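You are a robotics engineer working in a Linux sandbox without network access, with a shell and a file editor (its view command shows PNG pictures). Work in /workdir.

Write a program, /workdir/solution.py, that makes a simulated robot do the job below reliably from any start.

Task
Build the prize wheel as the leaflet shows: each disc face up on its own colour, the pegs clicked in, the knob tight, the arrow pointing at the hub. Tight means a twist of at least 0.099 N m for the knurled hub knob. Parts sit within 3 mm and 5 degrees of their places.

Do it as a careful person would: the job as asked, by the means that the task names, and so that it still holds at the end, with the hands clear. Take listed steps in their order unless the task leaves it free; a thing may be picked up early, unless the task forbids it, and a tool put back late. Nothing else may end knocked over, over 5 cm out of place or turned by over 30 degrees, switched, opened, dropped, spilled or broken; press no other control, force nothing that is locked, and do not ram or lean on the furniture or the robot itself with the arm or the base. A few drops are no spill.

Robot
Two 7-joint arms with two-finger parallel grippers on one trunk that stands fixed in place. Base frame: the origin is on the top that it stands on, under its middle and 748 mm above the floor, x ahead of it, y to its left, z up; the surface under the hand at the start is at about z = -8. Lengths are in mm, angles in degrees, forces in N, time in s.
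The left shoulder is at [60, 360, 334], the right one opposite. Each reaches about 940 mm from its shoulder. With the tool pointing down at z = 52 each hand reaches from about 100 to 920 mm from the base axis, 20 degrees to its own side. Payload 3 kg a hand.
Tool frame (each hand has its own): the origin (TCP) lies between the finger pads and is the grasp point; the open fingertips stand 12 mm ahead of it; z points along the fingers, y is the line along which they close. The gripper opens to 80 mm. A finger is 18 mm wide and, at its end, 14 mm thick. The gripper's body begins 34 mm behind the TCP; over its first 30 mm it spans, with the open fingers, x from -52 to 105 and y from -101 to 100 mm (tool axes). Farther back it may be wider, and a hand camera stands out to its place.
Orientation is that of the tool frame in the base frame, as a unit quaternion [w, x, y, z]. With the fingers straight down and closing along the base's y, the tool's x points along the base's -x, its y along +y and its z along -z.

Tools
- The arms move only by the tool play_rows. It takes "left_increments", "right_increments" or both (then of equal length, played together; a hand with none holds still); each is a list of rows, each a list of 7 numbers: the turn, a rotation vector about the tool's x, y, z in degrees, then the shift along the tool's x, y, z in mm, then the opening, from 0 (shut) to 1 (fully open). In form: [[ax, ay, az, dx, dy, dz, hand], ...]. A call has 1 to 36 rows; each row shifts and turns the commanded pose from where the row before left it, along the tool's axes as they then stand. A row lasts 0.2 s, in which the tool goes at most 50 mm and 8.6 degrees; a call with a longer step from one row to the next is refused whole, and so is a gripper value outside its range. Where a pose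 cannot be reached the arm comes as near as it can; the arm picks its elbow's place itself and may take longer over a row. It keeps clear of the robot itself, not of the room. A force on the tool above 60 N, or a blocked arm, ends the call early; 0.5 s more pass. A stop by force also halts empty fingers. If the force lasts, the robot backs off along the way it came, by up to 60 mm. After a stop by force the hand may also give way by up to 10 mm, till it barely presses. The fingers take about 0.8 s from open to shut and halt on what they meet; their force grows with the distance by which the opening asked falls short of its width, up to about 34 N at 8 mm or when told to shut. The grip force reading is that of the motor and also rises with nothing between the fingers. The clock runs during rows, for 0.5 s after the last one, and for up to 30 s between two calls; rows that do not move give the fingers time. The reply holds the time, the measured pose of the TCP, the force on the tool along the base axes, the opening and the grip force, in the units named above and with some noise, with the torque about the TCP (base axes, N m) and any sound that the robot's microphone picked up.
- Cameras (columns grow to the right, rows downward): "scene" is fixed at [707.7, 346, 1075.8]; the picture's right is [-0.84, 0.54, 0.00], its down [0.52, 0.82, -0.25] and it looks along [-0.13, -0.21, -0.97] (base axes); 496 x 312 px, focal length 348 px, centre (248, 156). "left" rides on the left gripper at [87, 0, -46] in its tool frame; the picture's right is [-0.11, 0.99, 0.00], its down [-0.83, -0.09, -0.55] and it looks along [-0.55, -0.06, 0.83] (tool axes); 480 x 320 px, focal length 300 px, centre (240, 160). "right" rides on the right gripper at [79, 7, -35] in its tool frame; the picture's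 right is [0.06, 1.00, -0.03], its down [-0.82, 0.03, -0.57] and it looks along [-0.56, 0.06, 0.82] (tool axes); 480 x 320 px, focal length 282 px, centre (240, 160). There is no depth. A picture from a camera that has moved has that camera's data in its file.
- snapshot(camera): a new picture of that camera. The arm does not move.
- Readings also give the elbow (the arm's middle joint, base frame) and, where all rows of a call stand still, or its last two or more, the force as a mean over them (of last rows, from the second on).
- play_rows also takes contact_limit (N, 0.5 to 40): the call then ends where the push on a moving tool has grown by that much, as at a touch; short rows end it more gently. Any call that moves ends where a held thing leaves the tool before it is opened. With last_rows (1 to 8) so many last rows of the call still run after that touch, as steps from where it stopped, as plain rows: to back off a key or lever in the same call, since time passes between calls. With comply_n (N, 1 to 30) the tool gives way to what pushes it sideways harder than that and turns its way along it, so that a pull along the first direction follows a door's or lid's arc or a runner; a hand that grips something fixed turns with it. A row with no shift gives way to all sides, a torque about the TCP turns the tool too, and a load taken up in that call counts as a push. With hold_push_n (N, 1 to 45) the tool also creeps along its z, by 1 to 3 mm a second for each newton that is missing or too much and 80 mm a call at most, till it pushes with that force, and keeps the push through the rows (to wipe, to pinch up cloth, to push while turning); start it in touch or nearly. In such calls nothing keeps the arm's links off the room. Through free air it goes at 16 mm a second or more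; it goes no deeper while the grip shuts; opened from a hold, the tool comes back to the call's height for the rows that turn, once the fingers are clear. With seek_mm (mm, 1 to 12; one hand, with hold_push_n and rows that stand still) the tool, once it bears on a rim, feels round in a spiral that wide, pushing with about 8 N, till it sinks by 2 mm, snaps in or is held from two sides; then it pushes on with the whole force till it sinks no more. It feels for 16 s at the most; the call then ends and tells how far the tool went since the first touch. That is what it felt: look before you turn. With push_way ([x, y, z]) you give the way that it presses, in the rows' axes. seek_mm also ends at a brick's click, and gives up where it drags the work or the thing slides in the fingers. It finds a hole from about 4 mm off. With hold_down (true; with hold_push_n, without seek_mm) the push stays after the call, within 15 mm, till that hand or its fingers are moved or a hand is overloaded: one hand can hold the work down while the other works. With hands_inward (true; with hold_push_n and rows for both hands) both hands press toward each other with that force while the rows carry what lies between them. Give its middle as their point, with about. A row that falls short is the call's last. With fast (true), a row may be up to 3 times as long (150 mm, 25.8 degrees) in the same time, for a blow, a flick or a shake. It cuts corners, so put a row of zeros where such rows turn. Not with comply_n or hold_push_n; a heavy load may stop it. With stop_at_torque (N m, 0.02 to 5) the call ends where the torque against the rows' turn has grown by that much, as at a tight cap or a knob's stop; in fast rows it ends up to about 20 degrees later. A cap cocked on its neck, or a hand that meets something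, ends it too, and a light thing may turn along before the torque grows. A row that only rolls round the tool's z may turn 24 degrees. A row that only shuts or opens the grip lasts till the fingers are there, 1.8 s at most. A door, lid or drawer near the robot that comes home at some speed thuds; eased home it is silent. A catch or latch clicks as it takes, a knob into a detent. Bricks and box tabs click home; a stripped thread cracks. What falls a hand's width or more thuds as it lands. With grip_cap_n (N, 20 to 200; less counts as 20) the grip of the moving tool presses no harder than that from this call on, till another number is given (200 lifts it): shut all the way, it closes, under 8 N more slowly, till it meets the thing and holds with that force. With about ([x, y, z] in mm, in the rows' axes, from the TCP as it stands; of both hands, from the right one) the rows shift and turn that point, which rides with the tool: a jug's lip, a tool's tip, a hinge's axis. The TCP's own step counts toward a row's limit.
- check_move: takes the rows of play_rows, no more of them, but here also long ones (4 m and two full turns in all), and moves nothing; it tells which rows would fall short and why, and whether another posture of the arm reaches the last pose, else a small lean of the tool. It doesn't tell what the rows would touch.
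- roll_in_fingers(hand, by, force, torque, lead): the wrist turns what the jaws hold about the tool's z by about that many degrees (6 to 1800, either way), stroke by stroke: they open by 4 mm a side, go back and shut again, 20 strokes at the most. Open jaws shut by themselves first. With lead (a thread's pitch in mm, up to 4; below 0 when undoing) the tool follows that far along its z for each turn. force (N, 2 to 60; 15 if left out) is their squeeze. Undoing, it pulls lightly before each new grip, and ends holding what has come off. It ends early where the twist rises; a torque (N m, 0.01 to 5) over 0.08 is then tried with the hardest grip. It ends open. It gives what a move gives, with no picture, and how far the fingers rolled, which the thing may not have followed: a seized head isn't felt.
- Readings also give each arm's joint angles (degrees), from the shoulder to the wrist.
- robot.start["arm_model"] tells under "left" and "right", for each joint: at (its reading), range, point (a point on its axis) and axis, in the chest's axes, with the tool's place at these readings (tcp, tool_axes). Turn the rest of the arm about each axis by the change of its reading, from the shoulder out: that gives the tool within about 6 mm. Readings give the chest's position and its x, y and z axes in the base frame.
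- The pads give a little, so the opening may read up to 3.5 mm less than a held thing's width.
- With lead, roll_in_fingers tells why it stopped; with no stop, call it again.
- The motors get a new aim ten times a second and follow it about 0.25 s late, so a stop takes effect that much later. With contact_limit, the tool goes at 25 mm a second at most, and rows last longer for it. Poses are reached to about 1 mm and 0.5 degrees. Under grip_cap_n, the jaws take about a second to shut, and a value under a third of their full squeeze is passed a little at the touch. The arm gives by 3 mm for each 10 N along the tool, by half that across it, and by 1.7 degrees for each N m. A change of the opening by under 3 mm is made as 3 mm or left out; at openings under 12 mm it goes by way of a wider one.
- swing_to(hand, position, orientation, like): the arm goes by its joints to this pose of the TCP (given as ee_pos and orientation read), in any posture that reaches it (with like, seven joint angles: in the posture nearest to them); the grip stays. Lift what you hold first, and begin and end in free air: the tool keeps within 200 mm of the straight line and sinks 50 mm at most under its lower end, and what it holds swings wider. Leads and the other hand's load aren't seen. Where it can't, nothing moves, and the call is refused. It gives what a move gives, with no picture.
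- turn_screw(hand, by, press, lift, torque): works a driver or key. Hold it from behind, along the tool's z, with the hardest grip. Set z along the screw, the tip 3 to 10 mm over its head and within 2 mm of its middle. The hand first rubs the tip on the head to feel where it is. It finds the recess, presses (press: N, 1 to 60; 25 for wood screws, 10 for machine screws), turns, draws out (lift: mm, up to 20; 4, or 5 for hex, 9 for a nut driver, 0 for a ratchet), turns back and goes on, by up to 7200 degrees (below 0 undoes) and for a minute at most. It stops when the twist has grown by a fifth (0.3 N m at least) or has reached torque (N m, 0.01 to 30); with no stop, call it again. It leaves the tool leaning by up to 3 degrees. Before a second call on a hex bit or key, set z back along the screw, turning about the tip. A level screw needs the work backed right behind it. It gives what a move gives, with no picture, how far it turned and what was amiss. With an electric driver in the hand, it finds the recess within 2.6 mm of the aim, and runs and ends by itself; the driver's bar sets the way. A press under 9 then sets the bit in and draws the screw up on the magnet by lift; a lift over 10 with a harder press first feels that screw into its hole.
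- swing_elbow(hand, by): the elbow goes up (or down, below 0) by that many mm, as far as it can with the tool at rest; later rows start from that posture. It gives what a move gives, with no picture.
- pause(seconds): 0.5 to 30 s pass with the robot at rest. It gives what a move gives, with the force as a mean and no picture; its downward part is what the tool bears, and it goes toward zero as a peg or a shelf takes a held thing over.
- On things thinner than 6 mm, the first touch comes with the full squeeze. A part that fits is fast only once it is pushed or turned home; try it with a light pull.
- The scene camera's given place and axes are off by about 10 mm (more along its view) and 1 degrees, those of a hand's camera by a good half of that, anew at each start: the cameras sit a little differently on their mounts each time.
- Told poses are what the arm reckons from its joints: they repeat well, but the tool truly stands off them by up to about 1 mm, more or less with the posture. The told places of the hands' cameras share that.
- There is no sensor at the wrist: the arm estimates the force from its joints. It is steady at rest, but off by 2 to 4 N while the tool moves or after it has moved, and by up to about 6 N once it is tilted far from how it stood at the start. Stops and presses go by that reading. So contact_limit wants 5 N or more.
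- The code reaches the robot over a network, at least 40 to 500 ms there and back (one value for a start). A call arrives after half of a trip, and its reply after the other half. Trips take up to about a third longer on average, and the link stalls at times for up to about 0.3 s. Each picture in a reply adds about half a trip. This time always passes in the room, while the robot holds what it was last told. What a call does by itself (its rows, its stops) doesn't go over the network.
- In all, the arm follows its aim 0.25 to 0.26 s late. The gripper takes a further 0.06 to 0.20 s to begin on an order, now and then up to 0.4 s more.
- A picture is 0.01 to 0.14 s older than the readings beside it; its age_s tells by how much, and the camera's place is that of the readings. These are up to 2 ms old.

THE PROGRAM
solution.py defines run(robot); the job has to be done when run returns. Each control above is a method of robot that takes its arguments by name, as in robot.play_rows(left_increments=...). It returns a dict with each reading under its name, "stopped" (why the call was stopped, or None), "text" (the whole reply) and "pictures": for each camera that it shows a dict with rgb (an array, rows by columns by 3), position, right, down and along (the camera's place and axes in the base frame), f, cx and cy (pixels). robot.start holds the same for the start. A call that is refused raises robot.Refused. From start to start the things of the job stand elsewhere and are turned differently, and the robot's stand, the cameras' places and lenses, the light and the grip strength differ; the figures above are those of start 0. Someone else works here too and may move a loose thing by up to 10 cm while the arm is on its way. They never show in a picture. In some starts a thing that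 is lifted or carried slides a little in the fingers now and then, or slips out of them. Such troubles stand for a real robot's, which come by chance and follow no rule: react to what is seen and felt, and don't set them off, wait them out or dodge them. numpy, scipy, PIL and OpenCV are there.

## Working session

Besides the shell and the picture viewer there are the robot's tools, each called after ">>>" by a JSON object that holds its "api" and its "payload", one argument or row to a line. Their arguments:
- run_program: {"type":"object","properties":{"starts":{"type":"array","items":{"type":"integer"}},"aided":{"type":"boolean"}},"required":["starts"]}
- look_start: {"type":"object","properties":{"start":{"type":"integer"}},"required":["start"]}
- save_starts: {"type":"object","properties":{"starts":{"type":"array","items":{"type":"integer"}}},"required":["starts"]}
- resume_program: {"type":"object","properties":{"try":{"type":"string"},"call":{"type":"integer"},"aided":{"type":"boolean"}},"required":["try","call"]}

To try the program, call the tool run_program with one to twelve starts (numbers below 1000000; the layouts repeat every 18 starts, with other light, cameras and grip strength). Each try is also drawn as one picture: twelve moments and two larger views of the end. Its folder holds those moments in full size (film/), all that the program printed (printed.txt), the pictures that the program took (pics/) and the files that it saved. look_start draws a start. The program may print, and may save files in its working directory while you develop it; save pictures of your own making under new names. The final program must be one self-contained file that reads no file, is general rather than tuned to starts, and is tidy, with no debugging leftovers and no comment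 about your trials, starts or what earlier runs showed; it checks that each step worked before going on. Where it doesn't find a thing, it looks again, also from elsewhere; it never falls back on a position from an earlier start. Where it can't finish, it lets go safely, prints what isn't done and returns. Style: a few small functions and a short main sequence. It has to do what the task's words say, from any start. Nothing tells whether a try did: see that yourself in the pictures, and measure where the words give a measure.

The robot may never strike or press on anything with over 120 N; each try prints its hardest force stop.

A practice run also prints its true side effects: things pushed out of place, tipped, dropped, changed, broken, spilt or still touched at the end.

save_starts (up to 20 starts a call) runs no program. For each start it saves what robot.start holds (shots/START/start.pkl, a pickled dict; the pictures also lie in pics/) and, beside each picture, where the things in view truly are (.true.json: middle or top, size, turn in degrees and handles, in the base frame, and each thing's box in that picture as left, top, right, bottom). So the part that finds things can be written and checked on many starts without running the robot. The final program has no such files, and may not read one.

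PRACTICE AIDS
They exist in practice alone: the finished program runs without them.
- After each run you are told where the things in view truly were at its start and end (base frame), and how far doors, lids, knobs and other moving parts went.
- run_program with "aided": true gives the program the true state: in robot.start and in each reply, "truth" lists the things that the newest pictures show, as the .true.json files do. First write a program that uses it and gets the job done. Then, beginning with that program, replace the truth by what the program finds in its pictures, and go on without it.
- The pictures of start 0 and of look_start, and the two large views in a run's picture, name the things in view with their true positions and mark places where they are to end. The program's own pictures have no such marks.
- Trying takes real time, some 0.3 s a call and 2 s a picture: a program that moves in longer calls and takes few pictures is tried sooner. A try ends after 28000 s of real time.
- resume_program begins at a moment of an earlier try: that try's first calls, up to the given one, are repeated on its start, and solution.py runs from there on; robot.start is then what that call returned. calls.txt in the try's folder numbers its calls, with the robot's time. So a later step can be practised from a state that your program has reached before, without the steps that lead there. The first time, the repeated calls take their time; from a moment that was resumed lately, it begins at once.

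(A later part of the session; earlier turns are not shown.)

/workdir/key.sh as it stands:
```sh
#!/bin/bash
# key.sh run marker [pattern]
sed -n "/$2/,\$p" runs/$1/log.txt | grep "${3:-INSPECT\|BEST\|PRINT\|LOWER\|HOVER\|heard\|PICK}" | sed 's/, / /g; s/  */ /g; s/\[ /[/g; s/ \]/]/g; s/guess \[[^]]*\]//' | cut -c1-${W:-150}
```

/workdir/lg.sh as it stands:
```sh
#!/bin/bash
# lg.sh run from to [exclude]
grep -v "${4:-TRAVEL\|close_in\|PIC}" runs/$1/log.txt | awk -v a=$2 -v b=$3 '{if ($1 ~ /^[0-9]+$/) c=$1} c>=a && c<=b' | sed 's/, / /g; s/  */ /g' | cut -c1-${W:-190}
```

View /tmp/m.png

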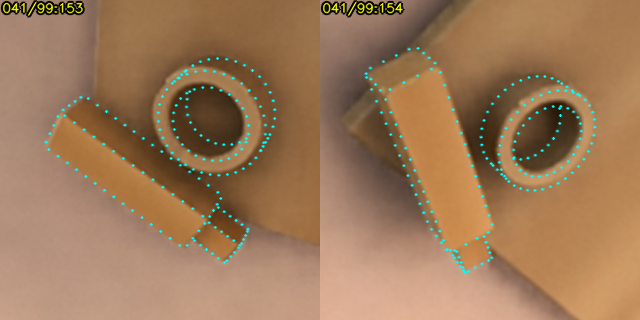

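>>> {"api": "run_program", "payload": {
  "starts": [103,104,105,106,107,108,109,110],
  "aided": true
}}

```text
start 103: the program ran to its end; ended at 1422 s after 715 calls; force stops 0; side effects: none; picture: runs/042_start103/film.png
truly, at the start (base frame, mm): prize wheel stand middle [486.0, 77.0, 28.0], turned 76.0 degrees; nylon bearing middle [672.0, -53.0, -3.0], turned 29.0 degrees; six-colour prize wheel middle [462.0, -256.0, 20.0], turned -28.0 degrees; red prize disc middle [393.0, 282.0, 10.0], turned -140.0 degrees; yellow prize disc middle [478.0, 466.0, 10.0], turned 22.0 degrees; green prize disc middle [406.0, 370.0, 10.0], turned 70.0 degrees; orange prize disc middle [388.0, 447.0, 10.0], turned 62.0 degrees; blue prize disc middle [511.0, 287.0, 10.0], turned -126.0 degrees; purple prize disc middle [480.0, 396.0, 10.0], turned -76.0 degrees; pointer post middle [624.0, -325.0, 39.0], turned -90.0 degrees; arrow pointer middle [636.0, 535.0, -3.0], turned -25.0 degrees; rim peg middle [548.0, 213.0, -3.0], turned 120.0 degrees; rim peg middle [591.0, 344.0, 19.0], turned 151.0 degrees; rim peg middle [575.0, 394.0, 19.0], turned 149.0 degrees; rim peg middle [665.0, 161.0, -3.0], turned -38.0 degrees; rim peg middle [631.0, 339.0, 9.0], turned 45.0 degrees
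truly, at the end (base frame, mm): prize wheel stand middle [486.0, 76.0, 28.0], turned 76.0 degrees; six-colour prize wheel middle [486.0, 76.0, 39.0], turned 61.0 degrees; red prize disc middle [516.0, 130.0, 36.0], turned -79.0 degrees; yellow prize disc middle [454.0, 129.0, 36.0], turned 8.0 degrees; green prize disc middle [424.0, 75.0, 36.0], turned -124.0 degrees; orange prize disc middle [456.0, 21.0, 36.0], turned -58.0 degrees; blue prize disc middle [518.0, 23.0, 36.0], turned -67.0 degrees; purple prize disc middle [548.0, 77.0, 36.0], turned -34.0 degrees; pointer post middle [417.0, 192.0, 46.0], turned -59.0 degrees; arrow pointer middle [421.0, 183.0, 74.0], turned 121.0 degrees; rim peg middle [406.0, 120.0, 47.0], turned -103.0 degrees; rim peg middle [488.0, -16.0, 47.0], turned 62.0 degrees; rim peg middle [408.0, 29.0, 47.0], turned -178.0 degrees; rim peg middle [564.0, 123.0, 47.0], turned 122.0 degrees; rim peg middle [566.0, 32.0, 47.0], turned 79.0 degrees; rim peg middle [484.0, 167.0, 48.0], turned 162.0 degrees
end 1422.0 calls 715 pics 158 MB 259

start 104: the program ran to its end; ended at 1236 s after 692 calls; force stops 0; side effects: none; picture: runs/042_start104/film.png
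truly, at the start (base frame, mm): prize wheel stand middle [488.0, 36.0, 37.0], turned 79.0 degrees; nylon bearing middle [628.0, -220.0, 18.0], turned -22.0 degrees; six-colour prize wheel middle [477.0, -269.0, 30.0], turned -10.0 degrees; red prize disc middle [539.0, 280.0, 19.0], turned 40.0 degrees; yellow prize disc middle [437.0, 217.0, 19.0], turned -123.0 degrees; green prize disc middle [437.0, 313.0, 19.0], turned -64.0 degrees; orange prize disc middle [356.0, 414.0, 7.0], turned -15.0 degrees; blue prize disc middle [546.0, 437.0, 14.0], turned -139.0 degrees; purple prize disc middle [499.0, 219.0, 19.0], turned -99.0 degrees; pointer post middle [628.0, -365.0, 48.0], turned -54.0 degrees; arrow pointer middle [692.0, 408.0, 18.0], turned -106.0 degrees; rim peg middle [592.0, 234.0, 18.0], turned 139.0 degrees; rim peg middle [622.0, 273.0, 29.0], turned -162.0 degrees; rim peg middle [617.0, 302.0, 29.0], turned 45.0 degrees; rim peg middle [700.0, 180.0, 18.0], turned 101.0 degrees; rim peg middle [719.0, 268.0, 18.0], turned 115.0 degrees
truly, at the end (base frame, mm): prize wheel stand middle [487.0, 34.0, 37.0], turned 79.0 degrees; six-colour prize wheel middle [487.0, 34.0, 48.0], turned 80.0 degrees; red prize disc middle [498.0, 96.0, 46.0], turned 75.0 degrees; yellow prize disc middle [439.0, 74.0, 46.0], turned -137.0 degrees; green prize disc middle [428.0, 12.0, 46.0], turned -89.0 degrees; orange prize disc middle [476.0, -28.0, 46.0], turned -71.0 degrees; blue prize disc middle [535.0, -7.0, 46.0], turned -123.0 degrees; purple prize disc middle [546.0, 55.0, 46.0], turned -139.0 degrees; pointer post middle [411.0, 148.0, 55.0], turned -56.0 degrees; arrow pointer middle [416.0, 140.0, 84.0], turned 124.0 degrees; rim peg middle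 [395.0, 49.0, 56.0], turned 95.0 degrees; rim peg middle [428.0, -37.0, 56.0], turned -108.0 degrees; rim peg middle [578.0, 18.0, 56.0], turned 35.0 degrees; rim peg middle [455.0, 121.0, 56.0], turned -175.0 degrees; rim peg middle [546.0, 105.0, 56.0], turned 153.0 degrees; rim peg middle [519.0, -53.0, 56.0], turned -144.0 degrees
Mishap: the disc is no longer where it was
end 1235.7 calls 692 pics 157 MB 252

start 105: the program ran to its end; ended at 1355 s after 807 calls; force stops 0; side effects: none; picture: runs/042_start105/film.png
truly, at the start (base frame, mm): prize wheel stand middle [479.0, 70.0, 35.0], turned 83.0 degrees; nylon bearing middle [645.0, -116.0, 16.0], turned 87.0 degrees; six-colour prize wheel middle [460.0, -197.0, 28.0], turned -31.0 degrees; red prize disc middle [405.0, 410.0, 17.0], turned 9.0 degrees; yellow prize disc middle [489.0, 241.0, 17.0], turned -76.0 degrees; green prize disc middle [394.0, 334.0, 17.0], turned -151.0 degrees; orange prize disc middle [398.0, 497.0, 5.0], turned -41.0 degrees; blue prize disc middle [514.0, 321.0, 17.0], turned 112.0 degrees; purple prize disc middle [515.0, 448.0, 17.0], turned -33.0 degrees; pointer post middle [622.0, -280.0, 47.0], turned 19.0 degrees; arrow pointer middle [618.0, 539.0, 4.0], turned -119.0 degrees; rim peg middle [538.0, 246.0, 16.0], turned -176.0 degrees; rim peg middle [654.0, 282.0, 16.0], turned 124.0 degrees; rim peg middle [587.0, 357.0, 27.0], turned -35.0 degrees; rim peg middle [667.0, 194.0, 4.0], turned 175.0 degrees; rim peg middle [694.0, 312.0, 16.0], turned -46.0 degrees
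truly, at the end (base frame, mm): prize wheel stand middle [448.0, 64.0, 35.0], turned 83.0 degrees; six-colour prize wheel middle [449.0, 64.0, 47.0], turned -36.0 degrees; red prize disc middle [500.0, 26.0, 44.0], turned 51.0 degrees; yellow prize disc middle [507.0, 90.0, 44.0], turned 3.0 degrees; green prize disc middle [456.0, 127.0, 44.0], turned -67.0 degrees; orange prize disc middle [397.0, 101.0, 44.0], turned -1.0 degrees; blue prize disc middle [389.0, 38.0, 44.0], turned -30.0 degrees; purple prize disc middle [441.0, 0.0, 44.0], turned -176.0 degrees; pointer post middle [363.0, 174.0, 54.0], turned 128.0 degrees; arrow pointer middle [369.0, 166.0, 83.0], turned 128.0 degrees; rim peg middle [504.0, 139.0, 55.0], turned 128.0 degrees; rim peg middle [355.0, 74.0, 55.0], turned -119.0 degrees; rim peg middle [393.0, -12.0, 55.0], turned 19.0 degrees; rim peg middle [411.0, 150.0, 55.0], turned -157.0 degrees; rim peg middle [542.0, 53.0, 55.0], turned -81.0 degrees; rim peg middle [486.0, -23.0, 55.0], turned -141.0 degrees
Mishap: the spindle is no longer where it was
Mishap: the stand is no longer where it was
Mishap: the peg slipped out of the fingers
end 1355.2 calls 807 pics 170 MB 271

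start 106: the program ran to its end; ended at 1354 s after 722 calls; force stops 0; side effects: none; picture: runs/042_start106/film.png
truly, at the start (base frame, mm): prize wheel stand middle [486.0, 58.0, 33.0], turned 100.0 degrees; nylon bearing middle [651.0, -159.0, 13.0], turned 12.0 degrees; six-colour prize wheel middle [500.0, -235.0, 25.0], turned -36.0 degrees; red prize disc middle [426.0, 430.0, 15.0], turned 29.0 degrees; yellow prize disc middle [476.0, 328.0, 15.0], turned 49.0 degrees; green prize disc middle [390.0, 247.0, 15.0], turned -94.0 degrees; orange prize disc middle [273.0, 434.0, 2.0], turned -78.0 degrees; blue prize disc middle [349.0, 397.0, 15.0], turned 94.0 degrees; purple prize disc middle [462.0, 247.0, 15.0], turned 82.0 degrees; pointer post middle [672.0, -312.0, 45.0], turned 144.0 degrees; arrow pointer middle [501.0, 570.0, 1.0], turned 3.0 degrees; rim peg middle [527.0, 238.0, 13.0], turned 127.0 degrees; rim peg middle [613.0, 307.0, 13.0], turned -141.0 degrees; rim peg middle [559.0, 418.0, 13.0], turned 97.0 degrees; rim peg middle [630.0, 234.0, 0.0], turned -83.0 degrees; rim peg middle [650.0, 345.0, 13.0], turned 77.0 degrees
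truly, at the end (base frame, mm): prize wheel stand middle [486.0, 58.0, 33.0], turned 100.0 degrees; six-colour prize wheel middle [486.0, 57.0, 45.0], turned 56.0 degrees; red prize disc middle [522.0, 112.0, 43.0], turned 56.0 degrees; yellow prize disc middle [456.0, 116.0, 43.0], turned 31.0 degrees; green prize disc middle [420.0, 61.0, 43.0], turned 68.0 degrees; orange prize disc middle [449.0, 2.0, 43.0], turned 173.0 degrees; blue prize disc middle [515.0, -2.0, 43.0], turned 75.0 degrees; purple prize disc middle [552.0, 53.0, 43.0], turned 123.0 degrees; pointer post middle [368.0, 141.0, 52.0], turned -125.0 degrees; arrow pointer middle [376.0, 136.0, 83.0], turned 145.0 degrees; rim peg middle [405.0, 111.0, 54.0], turned -139.0 degrees; rim peg middle [398.0, 14.0, 54.0], turned 128.0 degrees; rim peg middle [480.0, -40.0, 54.0], turned 162.0 degrees; rim peg middle [573.0, 100.0, 54.0], turned 131.0 degrees; rim peg middle [567.0, 3.0, 54.0], turned -104.0 degrees; rim peg middle [492.0, 154.0, 54.0], turned -169.0 degrees
Mishap: the peg is no longer where it was
end 1353.8 calls 722 pics 163 MB 259

start 107: the program ran to its end; ended at 2636 s after 1144 calls; force stops 0; side effects: none; picture: runs/042_start107/film.png
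truly, at the start (base frame, mm): prize wheel stand middle [492.0, 57.0, 37.0], turned -93.0 degrees; nylon bearing middle [663.0, -116.0, 18.0], turned -73.0 degrees; six-colour prize wheel middle [467.0, -217.0, 29.0], turned -14.0 degrees; red prize disc middle [425.0, 341.0, 19.0], turned -29.0 degrees; yellow prize disc middle [506.0, 396.0, 19.0], turned 6.0 degrees; green prize disc middle [384.0, 280.0, 7.0], turned 105.0 degrees; orange prize disc middle [420.0, 475.0, 7.0], turned -32.0 degrees; blue prize disc middle [482.0, 249.0, 19.0], turned 158.0 degrees; purple prize disc middle [550.0, 353.0, 19.0], turned 6.0 degrees; pointer post middle [613.0, -274.0, 48.0], turned -140.0 degrees; arrow pointer middle [650.0, 435.0, 18.0], turned 38.0 degrees; rim peg middle [667.0, 255.0, 18.0], turned 44.0 degrees; rim peg middle [633.0, 291.0, 18.0], turned 117.0 degrees; rim peg middle [621.0, 369.0, 28.0], turned 40.0 degrees; rim peg middle [677.0, 156.0, 6.0], turned 104.0 degrees; rim peg middle [703.0, 293.0, 18.0], turned 154.0 degrees
truly, at the end (base frame, mm): prize wheel stand middle [492.0, 53.0, 37.0], turned -94.0 degrees; six-colour prize wheel middle [492.0, 53.0, 48.0], turned 57.0 degrees; red prize disc middle [526.0, 106.0, 46.0], turned -17.0 degrees; yellow prize disc middle [463.0, 108.0, 46.0], turned -10.0 degrees; green prize disc middle [429.0, 56.0, 46.0], turned 156.0 degrees; orange prize disc middle [458.0, 0.0, 46.0], turned 22.0 degrees; blue prize disc middle [601.0, -160.0, 19.0], turned 171.0 degrees; purple prize disc middle [554.0, 50.0, 46.0], turned 4.0 degrees; pointer post middle [613.0, -274.0, 48.0], turned -140.0 degrees; arrow pointer middle [650.0, 435.0, 18.0], turned 38.0 degrees; rim peg middle [569.0,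 3.0, 56.0], turned -111.0 degrees; rim peg middle [487.0, -39.0, 56.0], turned 143.0 degrees; rim peg middle [410.0, 11.0, 56.0], turned 68.0 degrees; rim peg middle [638.0, 100.0, 6.0], turned 161.0 degrees; rim peg middle [414.0, 103.0, 56.0], turned -111.0 degrees; rim peg middle [574.0, 95.0, 56.0], turned 99.0 degrees
Mishap: the disc slipped out of the fingers
Mishap: the peg is no longer where it was
Mishap: no peg is to be seen
Mishap: no peg is to be seen
Mishap: no peg is to be seen
Mishap: no peg is to be seen
Mishap: stopped in row 11 (left hand): the arm was blocked (forearm on something outside); the commanded pose is now the measured one
Not done: peg, post, arrow
end 2635.7 calls 1144 pics 350 MB 254

start 108: the program ran to its end; ended at 1259 s after 693 calls; force stops 0; side effects: none; picture: runs/042_start108/film.png
truly, at the start (base frame, mm): prize wheel stand middle [511.0, 15.0, 30.0], turned 95.0 degrees; nylon bearing middle [642.0, -191.0, 11.0], turned 160.0 degrees; six-colour prize wheel middle [468.0, -267.0, 23.0], turned -127.0 degrees; red prize disc middle [514.0, 431.0, 12.0], turned 16.0 degrees; yellow prize disc middle [407.0, 376.0, 12.0], turned 110.0 degrees; green prize disc middle [480.0, 348.0, 12.0], turned 98.0 degrees; orange prize disc middle [368.0, 284.0, 12.0], turned 136.0 degrees; blue prize disc middle [426.0, 438.0, 12.0], turned 64.0 degrees; purple prize disc middle [430.0, 264.0, 12.0], turned -127.0 degrees; pointer post middle [631.0, -354.0, 42.0], turned -149.0 degrees; arrow pointer middle [589.0, 513.0, -2.0], turned 98.0 degrees; rim peg middle [583.0, 158.0, -2.0], turned -51.0 degrees; rim peg middle [571.0, 255.0, 22.0], turned 24.0 degrees; rim peg middle [592.0, 339.0,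 22.0], turned 128.0 degrees; rim peg middle [695.0, 117.0, -2.0], turned 23.0 degrees; rim peg middle [657.0, 218.0, 10.0], turned 156.0 degrees
truly, at the end (base frame, mm): prize wheel stand middle [510.0, 13.0, 30.0], turned 95.0 degrees; six-colour prize wheel middle [510.0, 13.0, 42.0], turned -36.0 degrees; red prize disc middle [563.0, -25.0, 39.0], turned 9.0 degrees; yellow prize disc middle [569.0, 39.0, 39.0], turned 119.0 degrees; green prize disc middle [516.0, 77.0, 39.0], turned 122.0 degrees; orange prize disc middle [457.0, 51.0, 39.0], turned 144.0 degrees; blue prize disc middle [451.0, -14.0, 39.0], turned 118.0 degrees; purple prize disc middle [503.0, -52.0, 39.0], turned 166.0 degrees; pointer post middle [401.0, 103.0, 49.0], turned -130.0 degrees; arrow pointer middle [409.0, 97.0, 79.0], turned 141.0 degrees; rim peg middle [566.0, 90.0, 50.0], turned 99.0 degrees; rim peg middle [549.0, -74.0, 50.0], turned -43.0 degrees; rim peg middle [605.0, 3.0, 50.0], turned 120.0 degrees; rim peg middle [471.0, 100.0, 50.0], turned -157.0 degrees; rim peg middle [415.0, 23.0, 50.0], turned 68.0 degrees; rim peg middle [454.0, -65.0, 50.0], turned 128.0 degrees
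Mishap: the disc is no longer where it was
end 1259.1 calls 693 pics 163 MB 256

start 109: the program ran to its end; ended at 1223 s after 704 calls; force stops 0; side effects: none; picture: runs/042_start109/film.png
truly, at the start (base frame, mm): prize wheel stand middle [484.0, 28.0, 31.0], turned 85.0 degrees; nylon bearing middle [636.0, -234.0, 12.0], turned 112.0 degrees; six-colour prize wheel middle [467.0, -273.0, 24.0], turned 39.0 degrees; red prize disc middle [379.0, 351.0, 8.0], turned -119.0 degrees; yellow prize disc middle [510.0, 326.0, 13.0], turned -144.0 degrees; green prize disc middle [411.0, 271.0, 13.0], turned -175.0 degrees; orange prize disc middle [373.0, 459.0, 1.0], turned 58.0 degrees; blue prize disc middle [507.0, 442.0, 13.0], turned -6.0 degrees; purple prize disc middle [486.0, 250.0, 13.0], turned 25.0 degrees; pointer post middle [598.0, -398.0, 43.0], turned -158.0 degrees; arrow pointer middle [616.0, 503.0, 0.0], turned -155.0 degrees; rim peg middle [563.0, 177.0, 0.0], turned 12.0 degrees; rim peg middle [569.0, 262.0, 11.0], turned 135.0 degrees; rim peg middle [620.0, 385.0, 11.0], turned 94.0 degrees; rim peg middle [628.0, 163.0, 0.0], turned -174.0 degrees; rim peg middle [695.0, 243.0, 11.0], turned 114.0 degrees
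truly, at the end (base frame, mm): prize wheel stand middle [485.0, 31.0, 31.0], turned 85.0 degrees; six-colour prize wheel middle [485.0, 31.0, 43.0], turned 100.0 degrees; red prize disc middle [474.0, 94.0, 40.0], turned -67.0 degrees; yellow prize disc middle [425.0, 52.0, 40.0], turned -149.0 degrees; green prize disc middle [436.0, -10.0, 40.0], turned 150.0 degrees; orange prize disc middle [496.0, -32.0, 40.0], turned 6.0 degrees; blue prize disc middle [546.0, 9.0, 40.0], turned 3.0 degrees; purple prize disc middle [534.0, 72.0, 40.0], turned 4.0 degrees; pointer post middle [397.0, 138.0, 50.0], turned -140.0 degrees; arrow pointer middle [402.0, 130.0, 79.0], turned 130.0 degrees; rim peg middle [517.0, 119.0, 51.0], turned 158.0 degrees; rim peg middle [393.0, 14.0, 51.0], turned 86.0 degrees; rim peg middle [546.0, -41.0, 51.0], turned -154.0 degrees; rim peg middle [425.0, 103.0, 51.0], turned -126.0 degrees; rim peg middle [578.0, 47.0, 51.0], turned 116.0 degrees; rim peg middle [453.0, -58.0, 51.0], turned 150.0 degrees
Mishap: the disc is no longer where it was
end 1222.7 calls 704 pics 157 MB 260

start 110: the program ran to its end; ended at 1484 s after 779 calls; force stops 1, the hardest at 235 N; side effects: none; picture: runs/042_start110/film.png
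truly, at the start (base frame, mm): prize wheel stand middle [533.0, 2.0, 31.0], turned 97.0 degrees; nylon bearing middle [657.0, -224.0, 12.0], turned -118.0 degrees; six-colour prize wheel middle [514.0, -281.0, 23.0], turned 115.0 degrees; red prize disc middle [351.0, 353.0, 1.0], turned 68.0 degrees; yellow prize disc middle [520.0, 223.0, 13.0], turned 90.0 degrees; green prize disc middle [413.0, 192.0, 13.0], turned -165.0 degrees; blue prize disc middle [491.0, 304.0, 13.0], turned 126.0 degrees; purple prize disc middle [541.0, 416.0, 13.0], turned 144.0 degrees; pointer post middle [654.0, -391.0, 42.0], turned 1.0 degrees; arrow pointer middle [664.0, 392.0, 12.0], turned -28.0 degrees; rim peg middle [581.0, 220.0, 12.0], turned 170.0 degrees; rim peg middle [639.0, 284.0, 12.0], turned 125.0 degrees; rim peg middle [624.0, 310.0, 24.0], turned 90.0 degrees; rim peg middle [685.0, 229.0, 12.0], turned 47.0 degrees; rim peg middle [681.0, 272.0, 22.0], turned -175.0 degrees; rim peg middle [657.0, 327.0, 12.0], turned 159.0 degrees
truly, at the end (base frame, mm): prize wheel stand middle [533.0, 6.0, 31.0], turned 94.0 degrees; six-colour prize wheel middle [533.0, 6.0, 42.0], turned -144.0 degrees; red prize disc middle [483.0, -31.0, 40.0], turned -136.0 degrees; yellow prize disc middle [540.0, -56.0, 40.0], turned 50.0 degrees; green prize disc middle [590.0, -19.0, 40.0], turned -82.0 degrees; orange prize disc middle [583.0, 43.0, 40.0], turned -133.0 degrees; blue prize disc middle [526.0, 68.0, 40.0], turned 104.0 degrees; purple prize disc middle [475.0, 31.0, 40.0], turned -105.0 degrees; pointer post middle [429.0, 95.0, 49.0], turned 50.0 degrees; arrow pointer middle [436.0, 88.0, 78.0], turned 140.0 degrees; rim peg middle [625.0, 16.0, 50.0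], turned -69.0 degrees; rim peg middle [441.0, -5.0, 50.0], turned 82.0 degrees; rim peg middle [588.0, -69.0, 50.0], turned 36.0 degrees; rim peg middle [496.0, -79.0, 50.0], turned 171.0 degrees; rim peg middle [478.0, 80.0, 50.0], turned 132.0 degrees; rim peg middle [570.0, 91.0, 50.0], turned 142.0 degrees
Mishap: the post did not go home
Mishap: the post did not go home
end 1483.8 calls 779 pics 170 MB 260
```

```bash
cd /workdir && grep -n "passed its limit" runs/042_start110/log.txt | cut -c1-300
```

```text
985: 655 1195.2    r grip.open 1 [655.2, -392.5, 60.6] F [-1.3, -2.1, 0.4] w 15.6 q [-11 116  11  32 -11] {'stopped': 'the force on the tool passed its limit at 235 N (the readings are from'}
```

```bash
cd /workdir && W=200 ./key.sh 042_start110 "===== post_stands" | head -90
```

```text
 648 1183.1 INSPECT  0.27 -> post [654.4 -391.6 6.] tilt 0 ERR [-0.6 -0.6 0.6] true tilt 0 pointe c 0.36
 648 1183.1 BEST_GRIP [654.4 -391.6 57.4] x [-1. -0. -0.] open 30 crowd 0.0 z [0. 0. -1.]
 657 1197.3 PICK held [0.7 0. 54.8] [126.9 127. 0.3]
 659 1201.5 HOVER goal [430.7 96.7 67.] x [-0.7 -0.8 0.] crowd 0.2 held [2. -0.1 54.8] post [428.7 94.3 59.5] tilt 0 ERR [-7.3 -7.9 -0.9] true tilt 5 pointe
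 663 1206.5 LOWER 11.2 off [-1. -0.2]
 668 1244.0 PRINT Mishap: the post did not go home
 679 1261.9 HOVER goal [426.5 97.6 67.] x [0.8 -0.7 0.] crowd 0.2 held [3. 0.6 54.8] post [429.3 93.3 57.6] tilt 0 ERR [9.2 -8.8 -0.9] true tilt 3 pointe
 683 1267.0 LOWER 10.8 off [0. 0.1]
 688 1304.9 PRINT Mishap: the post did not go home
 711 1370.3 INSPECT  0.34 -> post [630.6 -282.1 6.] tilt 0 ERR [-0.4 -0.1 0.6] true tilt 0 pointe c 0.33
 711 1370.3 BEST_GRIP [630.6 -282.1 57.4] x [-1. 0. -0.] open 30 crowd 0.0 z [0. -0. -1.]
 720 1385.8 PICK held [0.1 0. 51.8] [0.1 179.7 -0.4]
 722 1389.4 HOVER goal [429.3 95.4 64.] x [-0.8 0.7 0.] crowd 0.2 held [-0.8 -0.5 51.8] post [428. 93.8 56.8] tilt 0 ERR [-0.1 -1.2 0.4] true tilt 0 pointe
 726 1395.3 LOWER 0.6 off [0.1 -0.2]
 745 1428.3 INSPECT  0.54 -> arrow [672.3 388.1 6.] tilt 0 ERR [-0. 0.4 -0.] true tilt 0 arrow c 0.48
 745 1428.3 BEST_GRIP [672.3 388.1 19.9] x [-0.7 0.7 -0.] open 40 crowd 0.3 z [0. -0. -1.]
 745 1428.3 BEST_GRIP [672.3 388.1 21.3] x [-1. 0.1 0.2] open 40 crowd 0.5 z [-0.2 0. -1.]
 754 1442.0 PICK held [-3.5 0. 15.3] [174.5 30.9 18.]
 756 1445.8 HOVER goal [429.2 94.7 87.7] x [0.9 -0.4 0.2] crowd 0.1 held [-3.8 -0.7 15.7] arrow [430.1 96.5 111.6] tilt 0 ERR [-0.5 0.8 -0.5] true tilt 0 arrow 
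 760 1451.8 LOWER 0.1 off [0. -0.1]
 779 1483.8 PRINT end 1483.8 calls 779 pics 170 MB 260
```

```bash
cd /workdir; W=230 ./lg.sh 042_start110 644 664; sed -n 650,660p runs/042_start110/calls.txt | cut -c1-600
```

```text
 644 1176.2 r travel.unwind 0 [406.6 60.6 194.5] F [-1.0 -2.5 -1.5] w 19.5 q [ 6 133 9 31 -9] 
 645 1179.5 r travel.fly 13 [635.6 -368.3 172.5] F [0.0 -2.2 1.2] w 19.5 q [-22 128 3 29 57] 
 647 1183.1 r travel.fly 13 [638.9 -416.7 172.3] F [-0.4 -2.9 -1.1] w 19.5 q [ -3 120 15 43 -70] 
 648 1183.1 INSPECT guess [ 654.4 -391.3 6. ] 0.27 -> post [ 654.4 -391.6 6. ] tilt 0 ERR [-0.6 -0.6 0.6] true tilt 0 pointe c 0.36
 648 1183.1 BEST_GRIP [ 654.4 -391.6 57.4] x [-1. -0. -0.] open 30 crowd 0.0 z [ 0. 0. -1.]
 649 1186.8 r travel.fly 9 [654.1 -392.2 129.1] F [-1.2 -1.8 1.3] w 29.6 q [-13 118 9 38 -10] 
 654 1194.0 r grasp.feel_to 15 [654.4 -392.0 57.7] F [-0.6 -3.1 0.5] w 29.6 q [-11 116 11 32 -11] 
 655 1195.2 r grip.open 1 [655.2 -392.5 60.6] F [-1.3 -2.1 0.4] w 15.6 q [-11 116 11 32 -11] {'stopped': 'the force on the tool passed its limit at 235 N (the readings are from'}
 656 1196.1 r grip.open 1 [655.6 -392.7 60.8] F [-2.2 -1.2 0.7] w 15.6 q [-11 116 11 32 -11] 
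 657 1197.3 r lift.move 3 [655.1 -392.9 84.7] F [0.8 -1.1 -0.5] w 15.6 q [-12 116 10 34 -10] 
 658 1201.5 r travel.fly 17 [430.1 96.0 114.3] F [0.4 -3.8 1.2] w 15.6 q [ 7 119 -5 36 5] 
 659 1201.5 HOVER goal [430.7 96.7 67. ] x [-0.7 -0.8 0. ] crowd 0.2 held [ 2. -0.1 54.8] post [428.7 94.3 59.5] tilt 0 ERR [-7.3 -7.9 -0.9] true tilt 5 pointe
 663 1206.5 r lower.feel_to 9 [429.7 96.5 78.2] F [-0.9 -2.2 1.7] w 15.2 q [ 6 118 -6 33 6] {'stopped': 'TOUCH'}
 663 1206.5 LOWER 11.2 off [-1. -0.2]
 664 1207.7 r seat.feel_to 5 [429.7 96.5 78.2] F [-0.7 -1.6 2.7] w 15.2 q [ 6 118 -6 33 6] {'stopped': 'TOUCH'}
650 1187.0 s snapshot
651 1188.2 s play_rows
652 1189.2 s play_rows
653 1190.3 s play_rows
654 1194.0 s play_rows
655 1195.2 s play_rows
656 1196.1 s play_rows
657 1197.3 s play_rows
658 1201.5 s play_rows
659 1201.7 s snapshot
660 1202.9 s play_rows
```

```bash
cd /workdir && cat src/e_hand.py
```

```text
# ---------------------------------------------------------------- the hands

STILL = np.zeros(6)
FINGERTIP = 12
FINGER = np.array([(x, share * np.interp(z, (-22, -6), (25, 14)), z) for x in np.linspace(-9, 9, 5)
                   for share in np.linspace(0, 1, 4) for z in (-34, -22, -14, -6, 2, 7, FINGERTIP)])


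def raised(pose, by, up=Z):
    return shift(by * up) @ pose


def difference(pose, other):
    """How far apart two poses are, a degree counting as two millimetres."""
    return np.linalg.norm((pose - other)[:3] * [81, 81, 81, 1])


def likeness(pose, other):
    """How much two poses of the tool are the same, above all in where the fingers stand."""
    fingers_apart = np.linalg.norm((pose - other)[:3, 3]) + 30 * np.linalg.norm(np.cross(pose[:3, 1], other[:3, 1]))
    return 2 * np.exp(-fingers_apart / 15) + np.exp(-difference(pose, other) / 25)


def box(low, high, gap):
    return np.array(list(itertools.product(*(np.linspace(a, b, int((b - a) / gap) + 2) for a, b in zip(low, high)))))


def rows_through(poses, stride, spin):
    rows = []
    for start, end in zip(poses, poses[1:]):
        angles, offset = turn_of(inverse(start) @ end), (end - start)[:3, 3]
        count = int(np.ceil(max(np.linalg.norm(offset) / stride, np.linalg.norm(angles) / spin) - 1e-4))
        rows += [np.r_[angles, offset @ (start @ turn(angles * k / count))[:3, :3]] / count for k in range(count)]
    return rows


class Hand:
    """An arm with its gripper and camera. held is the thing in its fingers, in the tool's frame."""

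    def __init__(self, robot, side):
        self.robot, self.side, self.sign = robot, side, 1 if side == "left" else -1
        self.opening, self.held, self.first_width, self.heard, self.lens = 80, None, 0, "", Lens()
        self.read(robot.start)
        self.mount = inverse(self.pose) @ camera_pose(robot.start["pictures"][side])
        self.joints = Joints(robot.start["arm_model"][side], shift(robot.start["chest position"]))

    def read(self, reply):
        self.pose = shift(reply[self.side + "_ee_pos"])
        self.pose[:3, :3] = Rotation.from_quat(np.roll(reply[self.side + "_orientation"], -1)).as_matrix()
        self.angles, self.force = np.array(reply[self.side + "_joint angles"]), np.array(reply[self.side + "_ft_force"])
        self.width = reply[self.side + "_gripper_width"]

    def call(self, control, **arguments):
        try:
            reply = getattr(self.robot, control)(**arguments)
        except self.robot.Refused as refusal:
            raise Mishap(str(refusal)) from None
        self.read(reply)
        self.heard += reply.get("heard") or ""
        return reply

    def play(self, rows=(), **options):
        rows = rows or [STILL]
        for first in range(0, len(rows), 36):
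            increments = [[*map(float, row), self.opening / 80] for row in rows[first:first + 36]]
            reply = self.call("play_rows", **{self.side + "_increments": increments}, **options)
            if self.held and (self.width < 3 or "left the tool" in (reply["stopped"] or "")):
                held = self.held
                self.open(0)
                self.held = held if self.width > 3 else None
                raise Slip(f"the {held.part.name} slipped {'in' if self.held else 'out of'} the fingers")
            if reply["stopped"]:
                break
        return reply

    @property
    def span(self):
        return self.width if self.held else self.opening

    def load(self):
        return [self.held.skin] if self.held else []

    def fingers(self, width):
        return [(FINGER + Y * width / 2) * [1, sign, 1] for sign in (1, -1)]

    def body(self):
        camera = (self.mount @ self.lens.error)[:3, 3]
        return np.vstack([box((-21, -101, -90), (21, 101, -34), 22), box((-52, -17, -80), (-20, 17, -44), 20),
                          box(camera - (11, 25, 35), camera + (25, 25, -2), 20), box((-50, -50, -280), (50, 50, -110), 60)])

    def posture(self, goal):
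        """The joint angles in which the arm best reaches the goal, or None."""
        seeds = [(-20 * self.sign, 10, 0, 120, 0, 50, wrist) for wrist in (-140, 40)]
        found = [angles for angles in (self.joints.solve(goal, seed) for seed in seeds) if angles is not None]
        return min(found, key=self.joints.strain, default=None)

    def unwind(self, height):
        """Rise to the height and bring the elbow back up."""
        pose = raised(self.pose, max(0, height - self.pose[2, 3]))
        angles = self.posture(pose)
        if angles is not None:
            self.move(pose, stride=50)
            with contextlib.suppress(Mishap):
                self.call("swing_to", hand=self.side, position=pose[:3, 3].tolist(), like=angles.tolist(),
                          orientation=np.roll(Rotation.from_matrix(pose[:3, :3]).as_quat(), 1).tolist())

    def path(self, goal):
        """Poses on the straight line to the goal that turn the way in which the joints can follow."""
        angles = self.posture(goal)
        expect(angles is not None, "a place is out of reach")
        count = int(max(np.linalg.norm((goal - self.pose)[:3, 3]) / 55, abs(angles - self.angles).max() / 15))
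        poses = []
        for share in np.linspace(0, 1, count + 2)[1:-1]:
            poses.append(self.joints.forward(self.angles + share * (angles - self.angles))[0])
            poses[-1][:3, 3] = (self.pose + share * (goal - self.pose))[:3, 3]
        return [self.pose, *poses, goal]

    def fly(self, path, heights):
        """Rise, follow the path no lower than the heights, and come down to its end."""
        heights = ndimage.maximum_filter1d(heights, 3)
        above = [raised(pose, max(0, height - pose[2, 3])) for pose, height in zip(path, heights)]
        legs = [path[0], above[0]], above, [above[-1], path[-1]]
        reply = self.play([row for leg in legs for row in rows_through(leg, 65, 22) + [STILL]] + [STILL], fast=True)
        expect(difference(self.pose, path[-1]) < 20, reply["stopped"] or "the arm fell short")

    def move(self, *poses, stride=25):
        self.play(rows_through([self.pose, *poses], stride, 8))

    def close_in(self, goal, up=Z):
        """Come down to the goal in short steps, each making up for most of what the last one missed."""
        self.move(raised(goal, 10.5, up), raised(goal, 8, up))
        for gap in 4, 0:
            miss = (goal - self.pose)[:3, 3] + gap * up
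            aim = shift(.7 * miss + .3 * (miss @ up) * up) @ self.pose
            self.move(raised(aim, 2.5, up), aim)

    def short_of(self, goal, up=Z):
        return (self.pose - goal)[:3, 3] @ up

    def feel_to(self, goal, up=Z):
        """Go straight down as far as the goal, or until something is touched."""
        self.play(rows_through([self.pose, raised(self.pose, -self.short_of(goal, up), up)], 2.5, 3), contact_limit=6)

    def ease_off(self, way=-Z):
        for _ in range(5):
            if self.force[2] > 7:
                self.move(raised(self.pose, .33 * self.force[2], -way))

    def seek(self, reach):
        self.play([STILL] * 7, hold_push_n=10, push_way=(-self.pose[2, :3]).tolist(), seek_mm=reach)
        self.ease_off()

    def click(self):
        """Press on, leaning to the shoulder as the arm gives outward; gives whether a snap was heard."""
        way, start = unit(at_height((self.joints.points[1] - self.pose[:3, 3])[:2] / 3000, -1)), self.pose
        for _ in range(14):
            if "snap" not in self.heard and self.force[2] < 47 and self.short_of(start) > -9:
                self.move(raised(self.pose, 3, way))
        self.ease_off(way)
        return "snap" in self.heard

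    def open(self, width):
        self.opening, self.held = float(min(width, 80)), None
        self.play()
        if abs(self.width - self.opening) > 2:  # the fingers may have begun late
            self.play()

    def grip(self, thing):
        opening = self.opening
        self.open(0)
        if self.width < .73 * thing.size * min(thing.part.width, np.ptp(thing.part.skin[:, 2])):
            self.open(opening)
            raise Mishap(f"the fingers shut without the {thing.part.name}")
        held = thing.after(inverse(self.pose))
        self.held = held.flipped() if held.tilt < 55 else held
        self.held.pose[1, 3], self.first_width = 0, self.width

    def snap(self):
        """A view past the fingers and what they hold, and the same view of the held thing in the tool's frame."""
        picture = self.robot.snapshot(camera=self.side)["pictures"][self.side]
        fingers = self.fingers(self.width)
        return (View(picture, camera_pose(picture), self.lens, [moved(self.pose, cloud) for cloud in fingers + self.load()]),
                View(picture, self.mount, self.lens, fingers))

    def viewpoint(self, target, distance, yaw, slant, roll):
        """The tool's pose in which its camera looks at the target."""
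        camera = shift(target) @ turn(Z * yaw) @ turn(-Y * slant) @ shift(0, 0, distance) @ DOWN @ turn((90 + roll) * Z)
        return camera @ inverse(self.mount @ self.lens.error)
```

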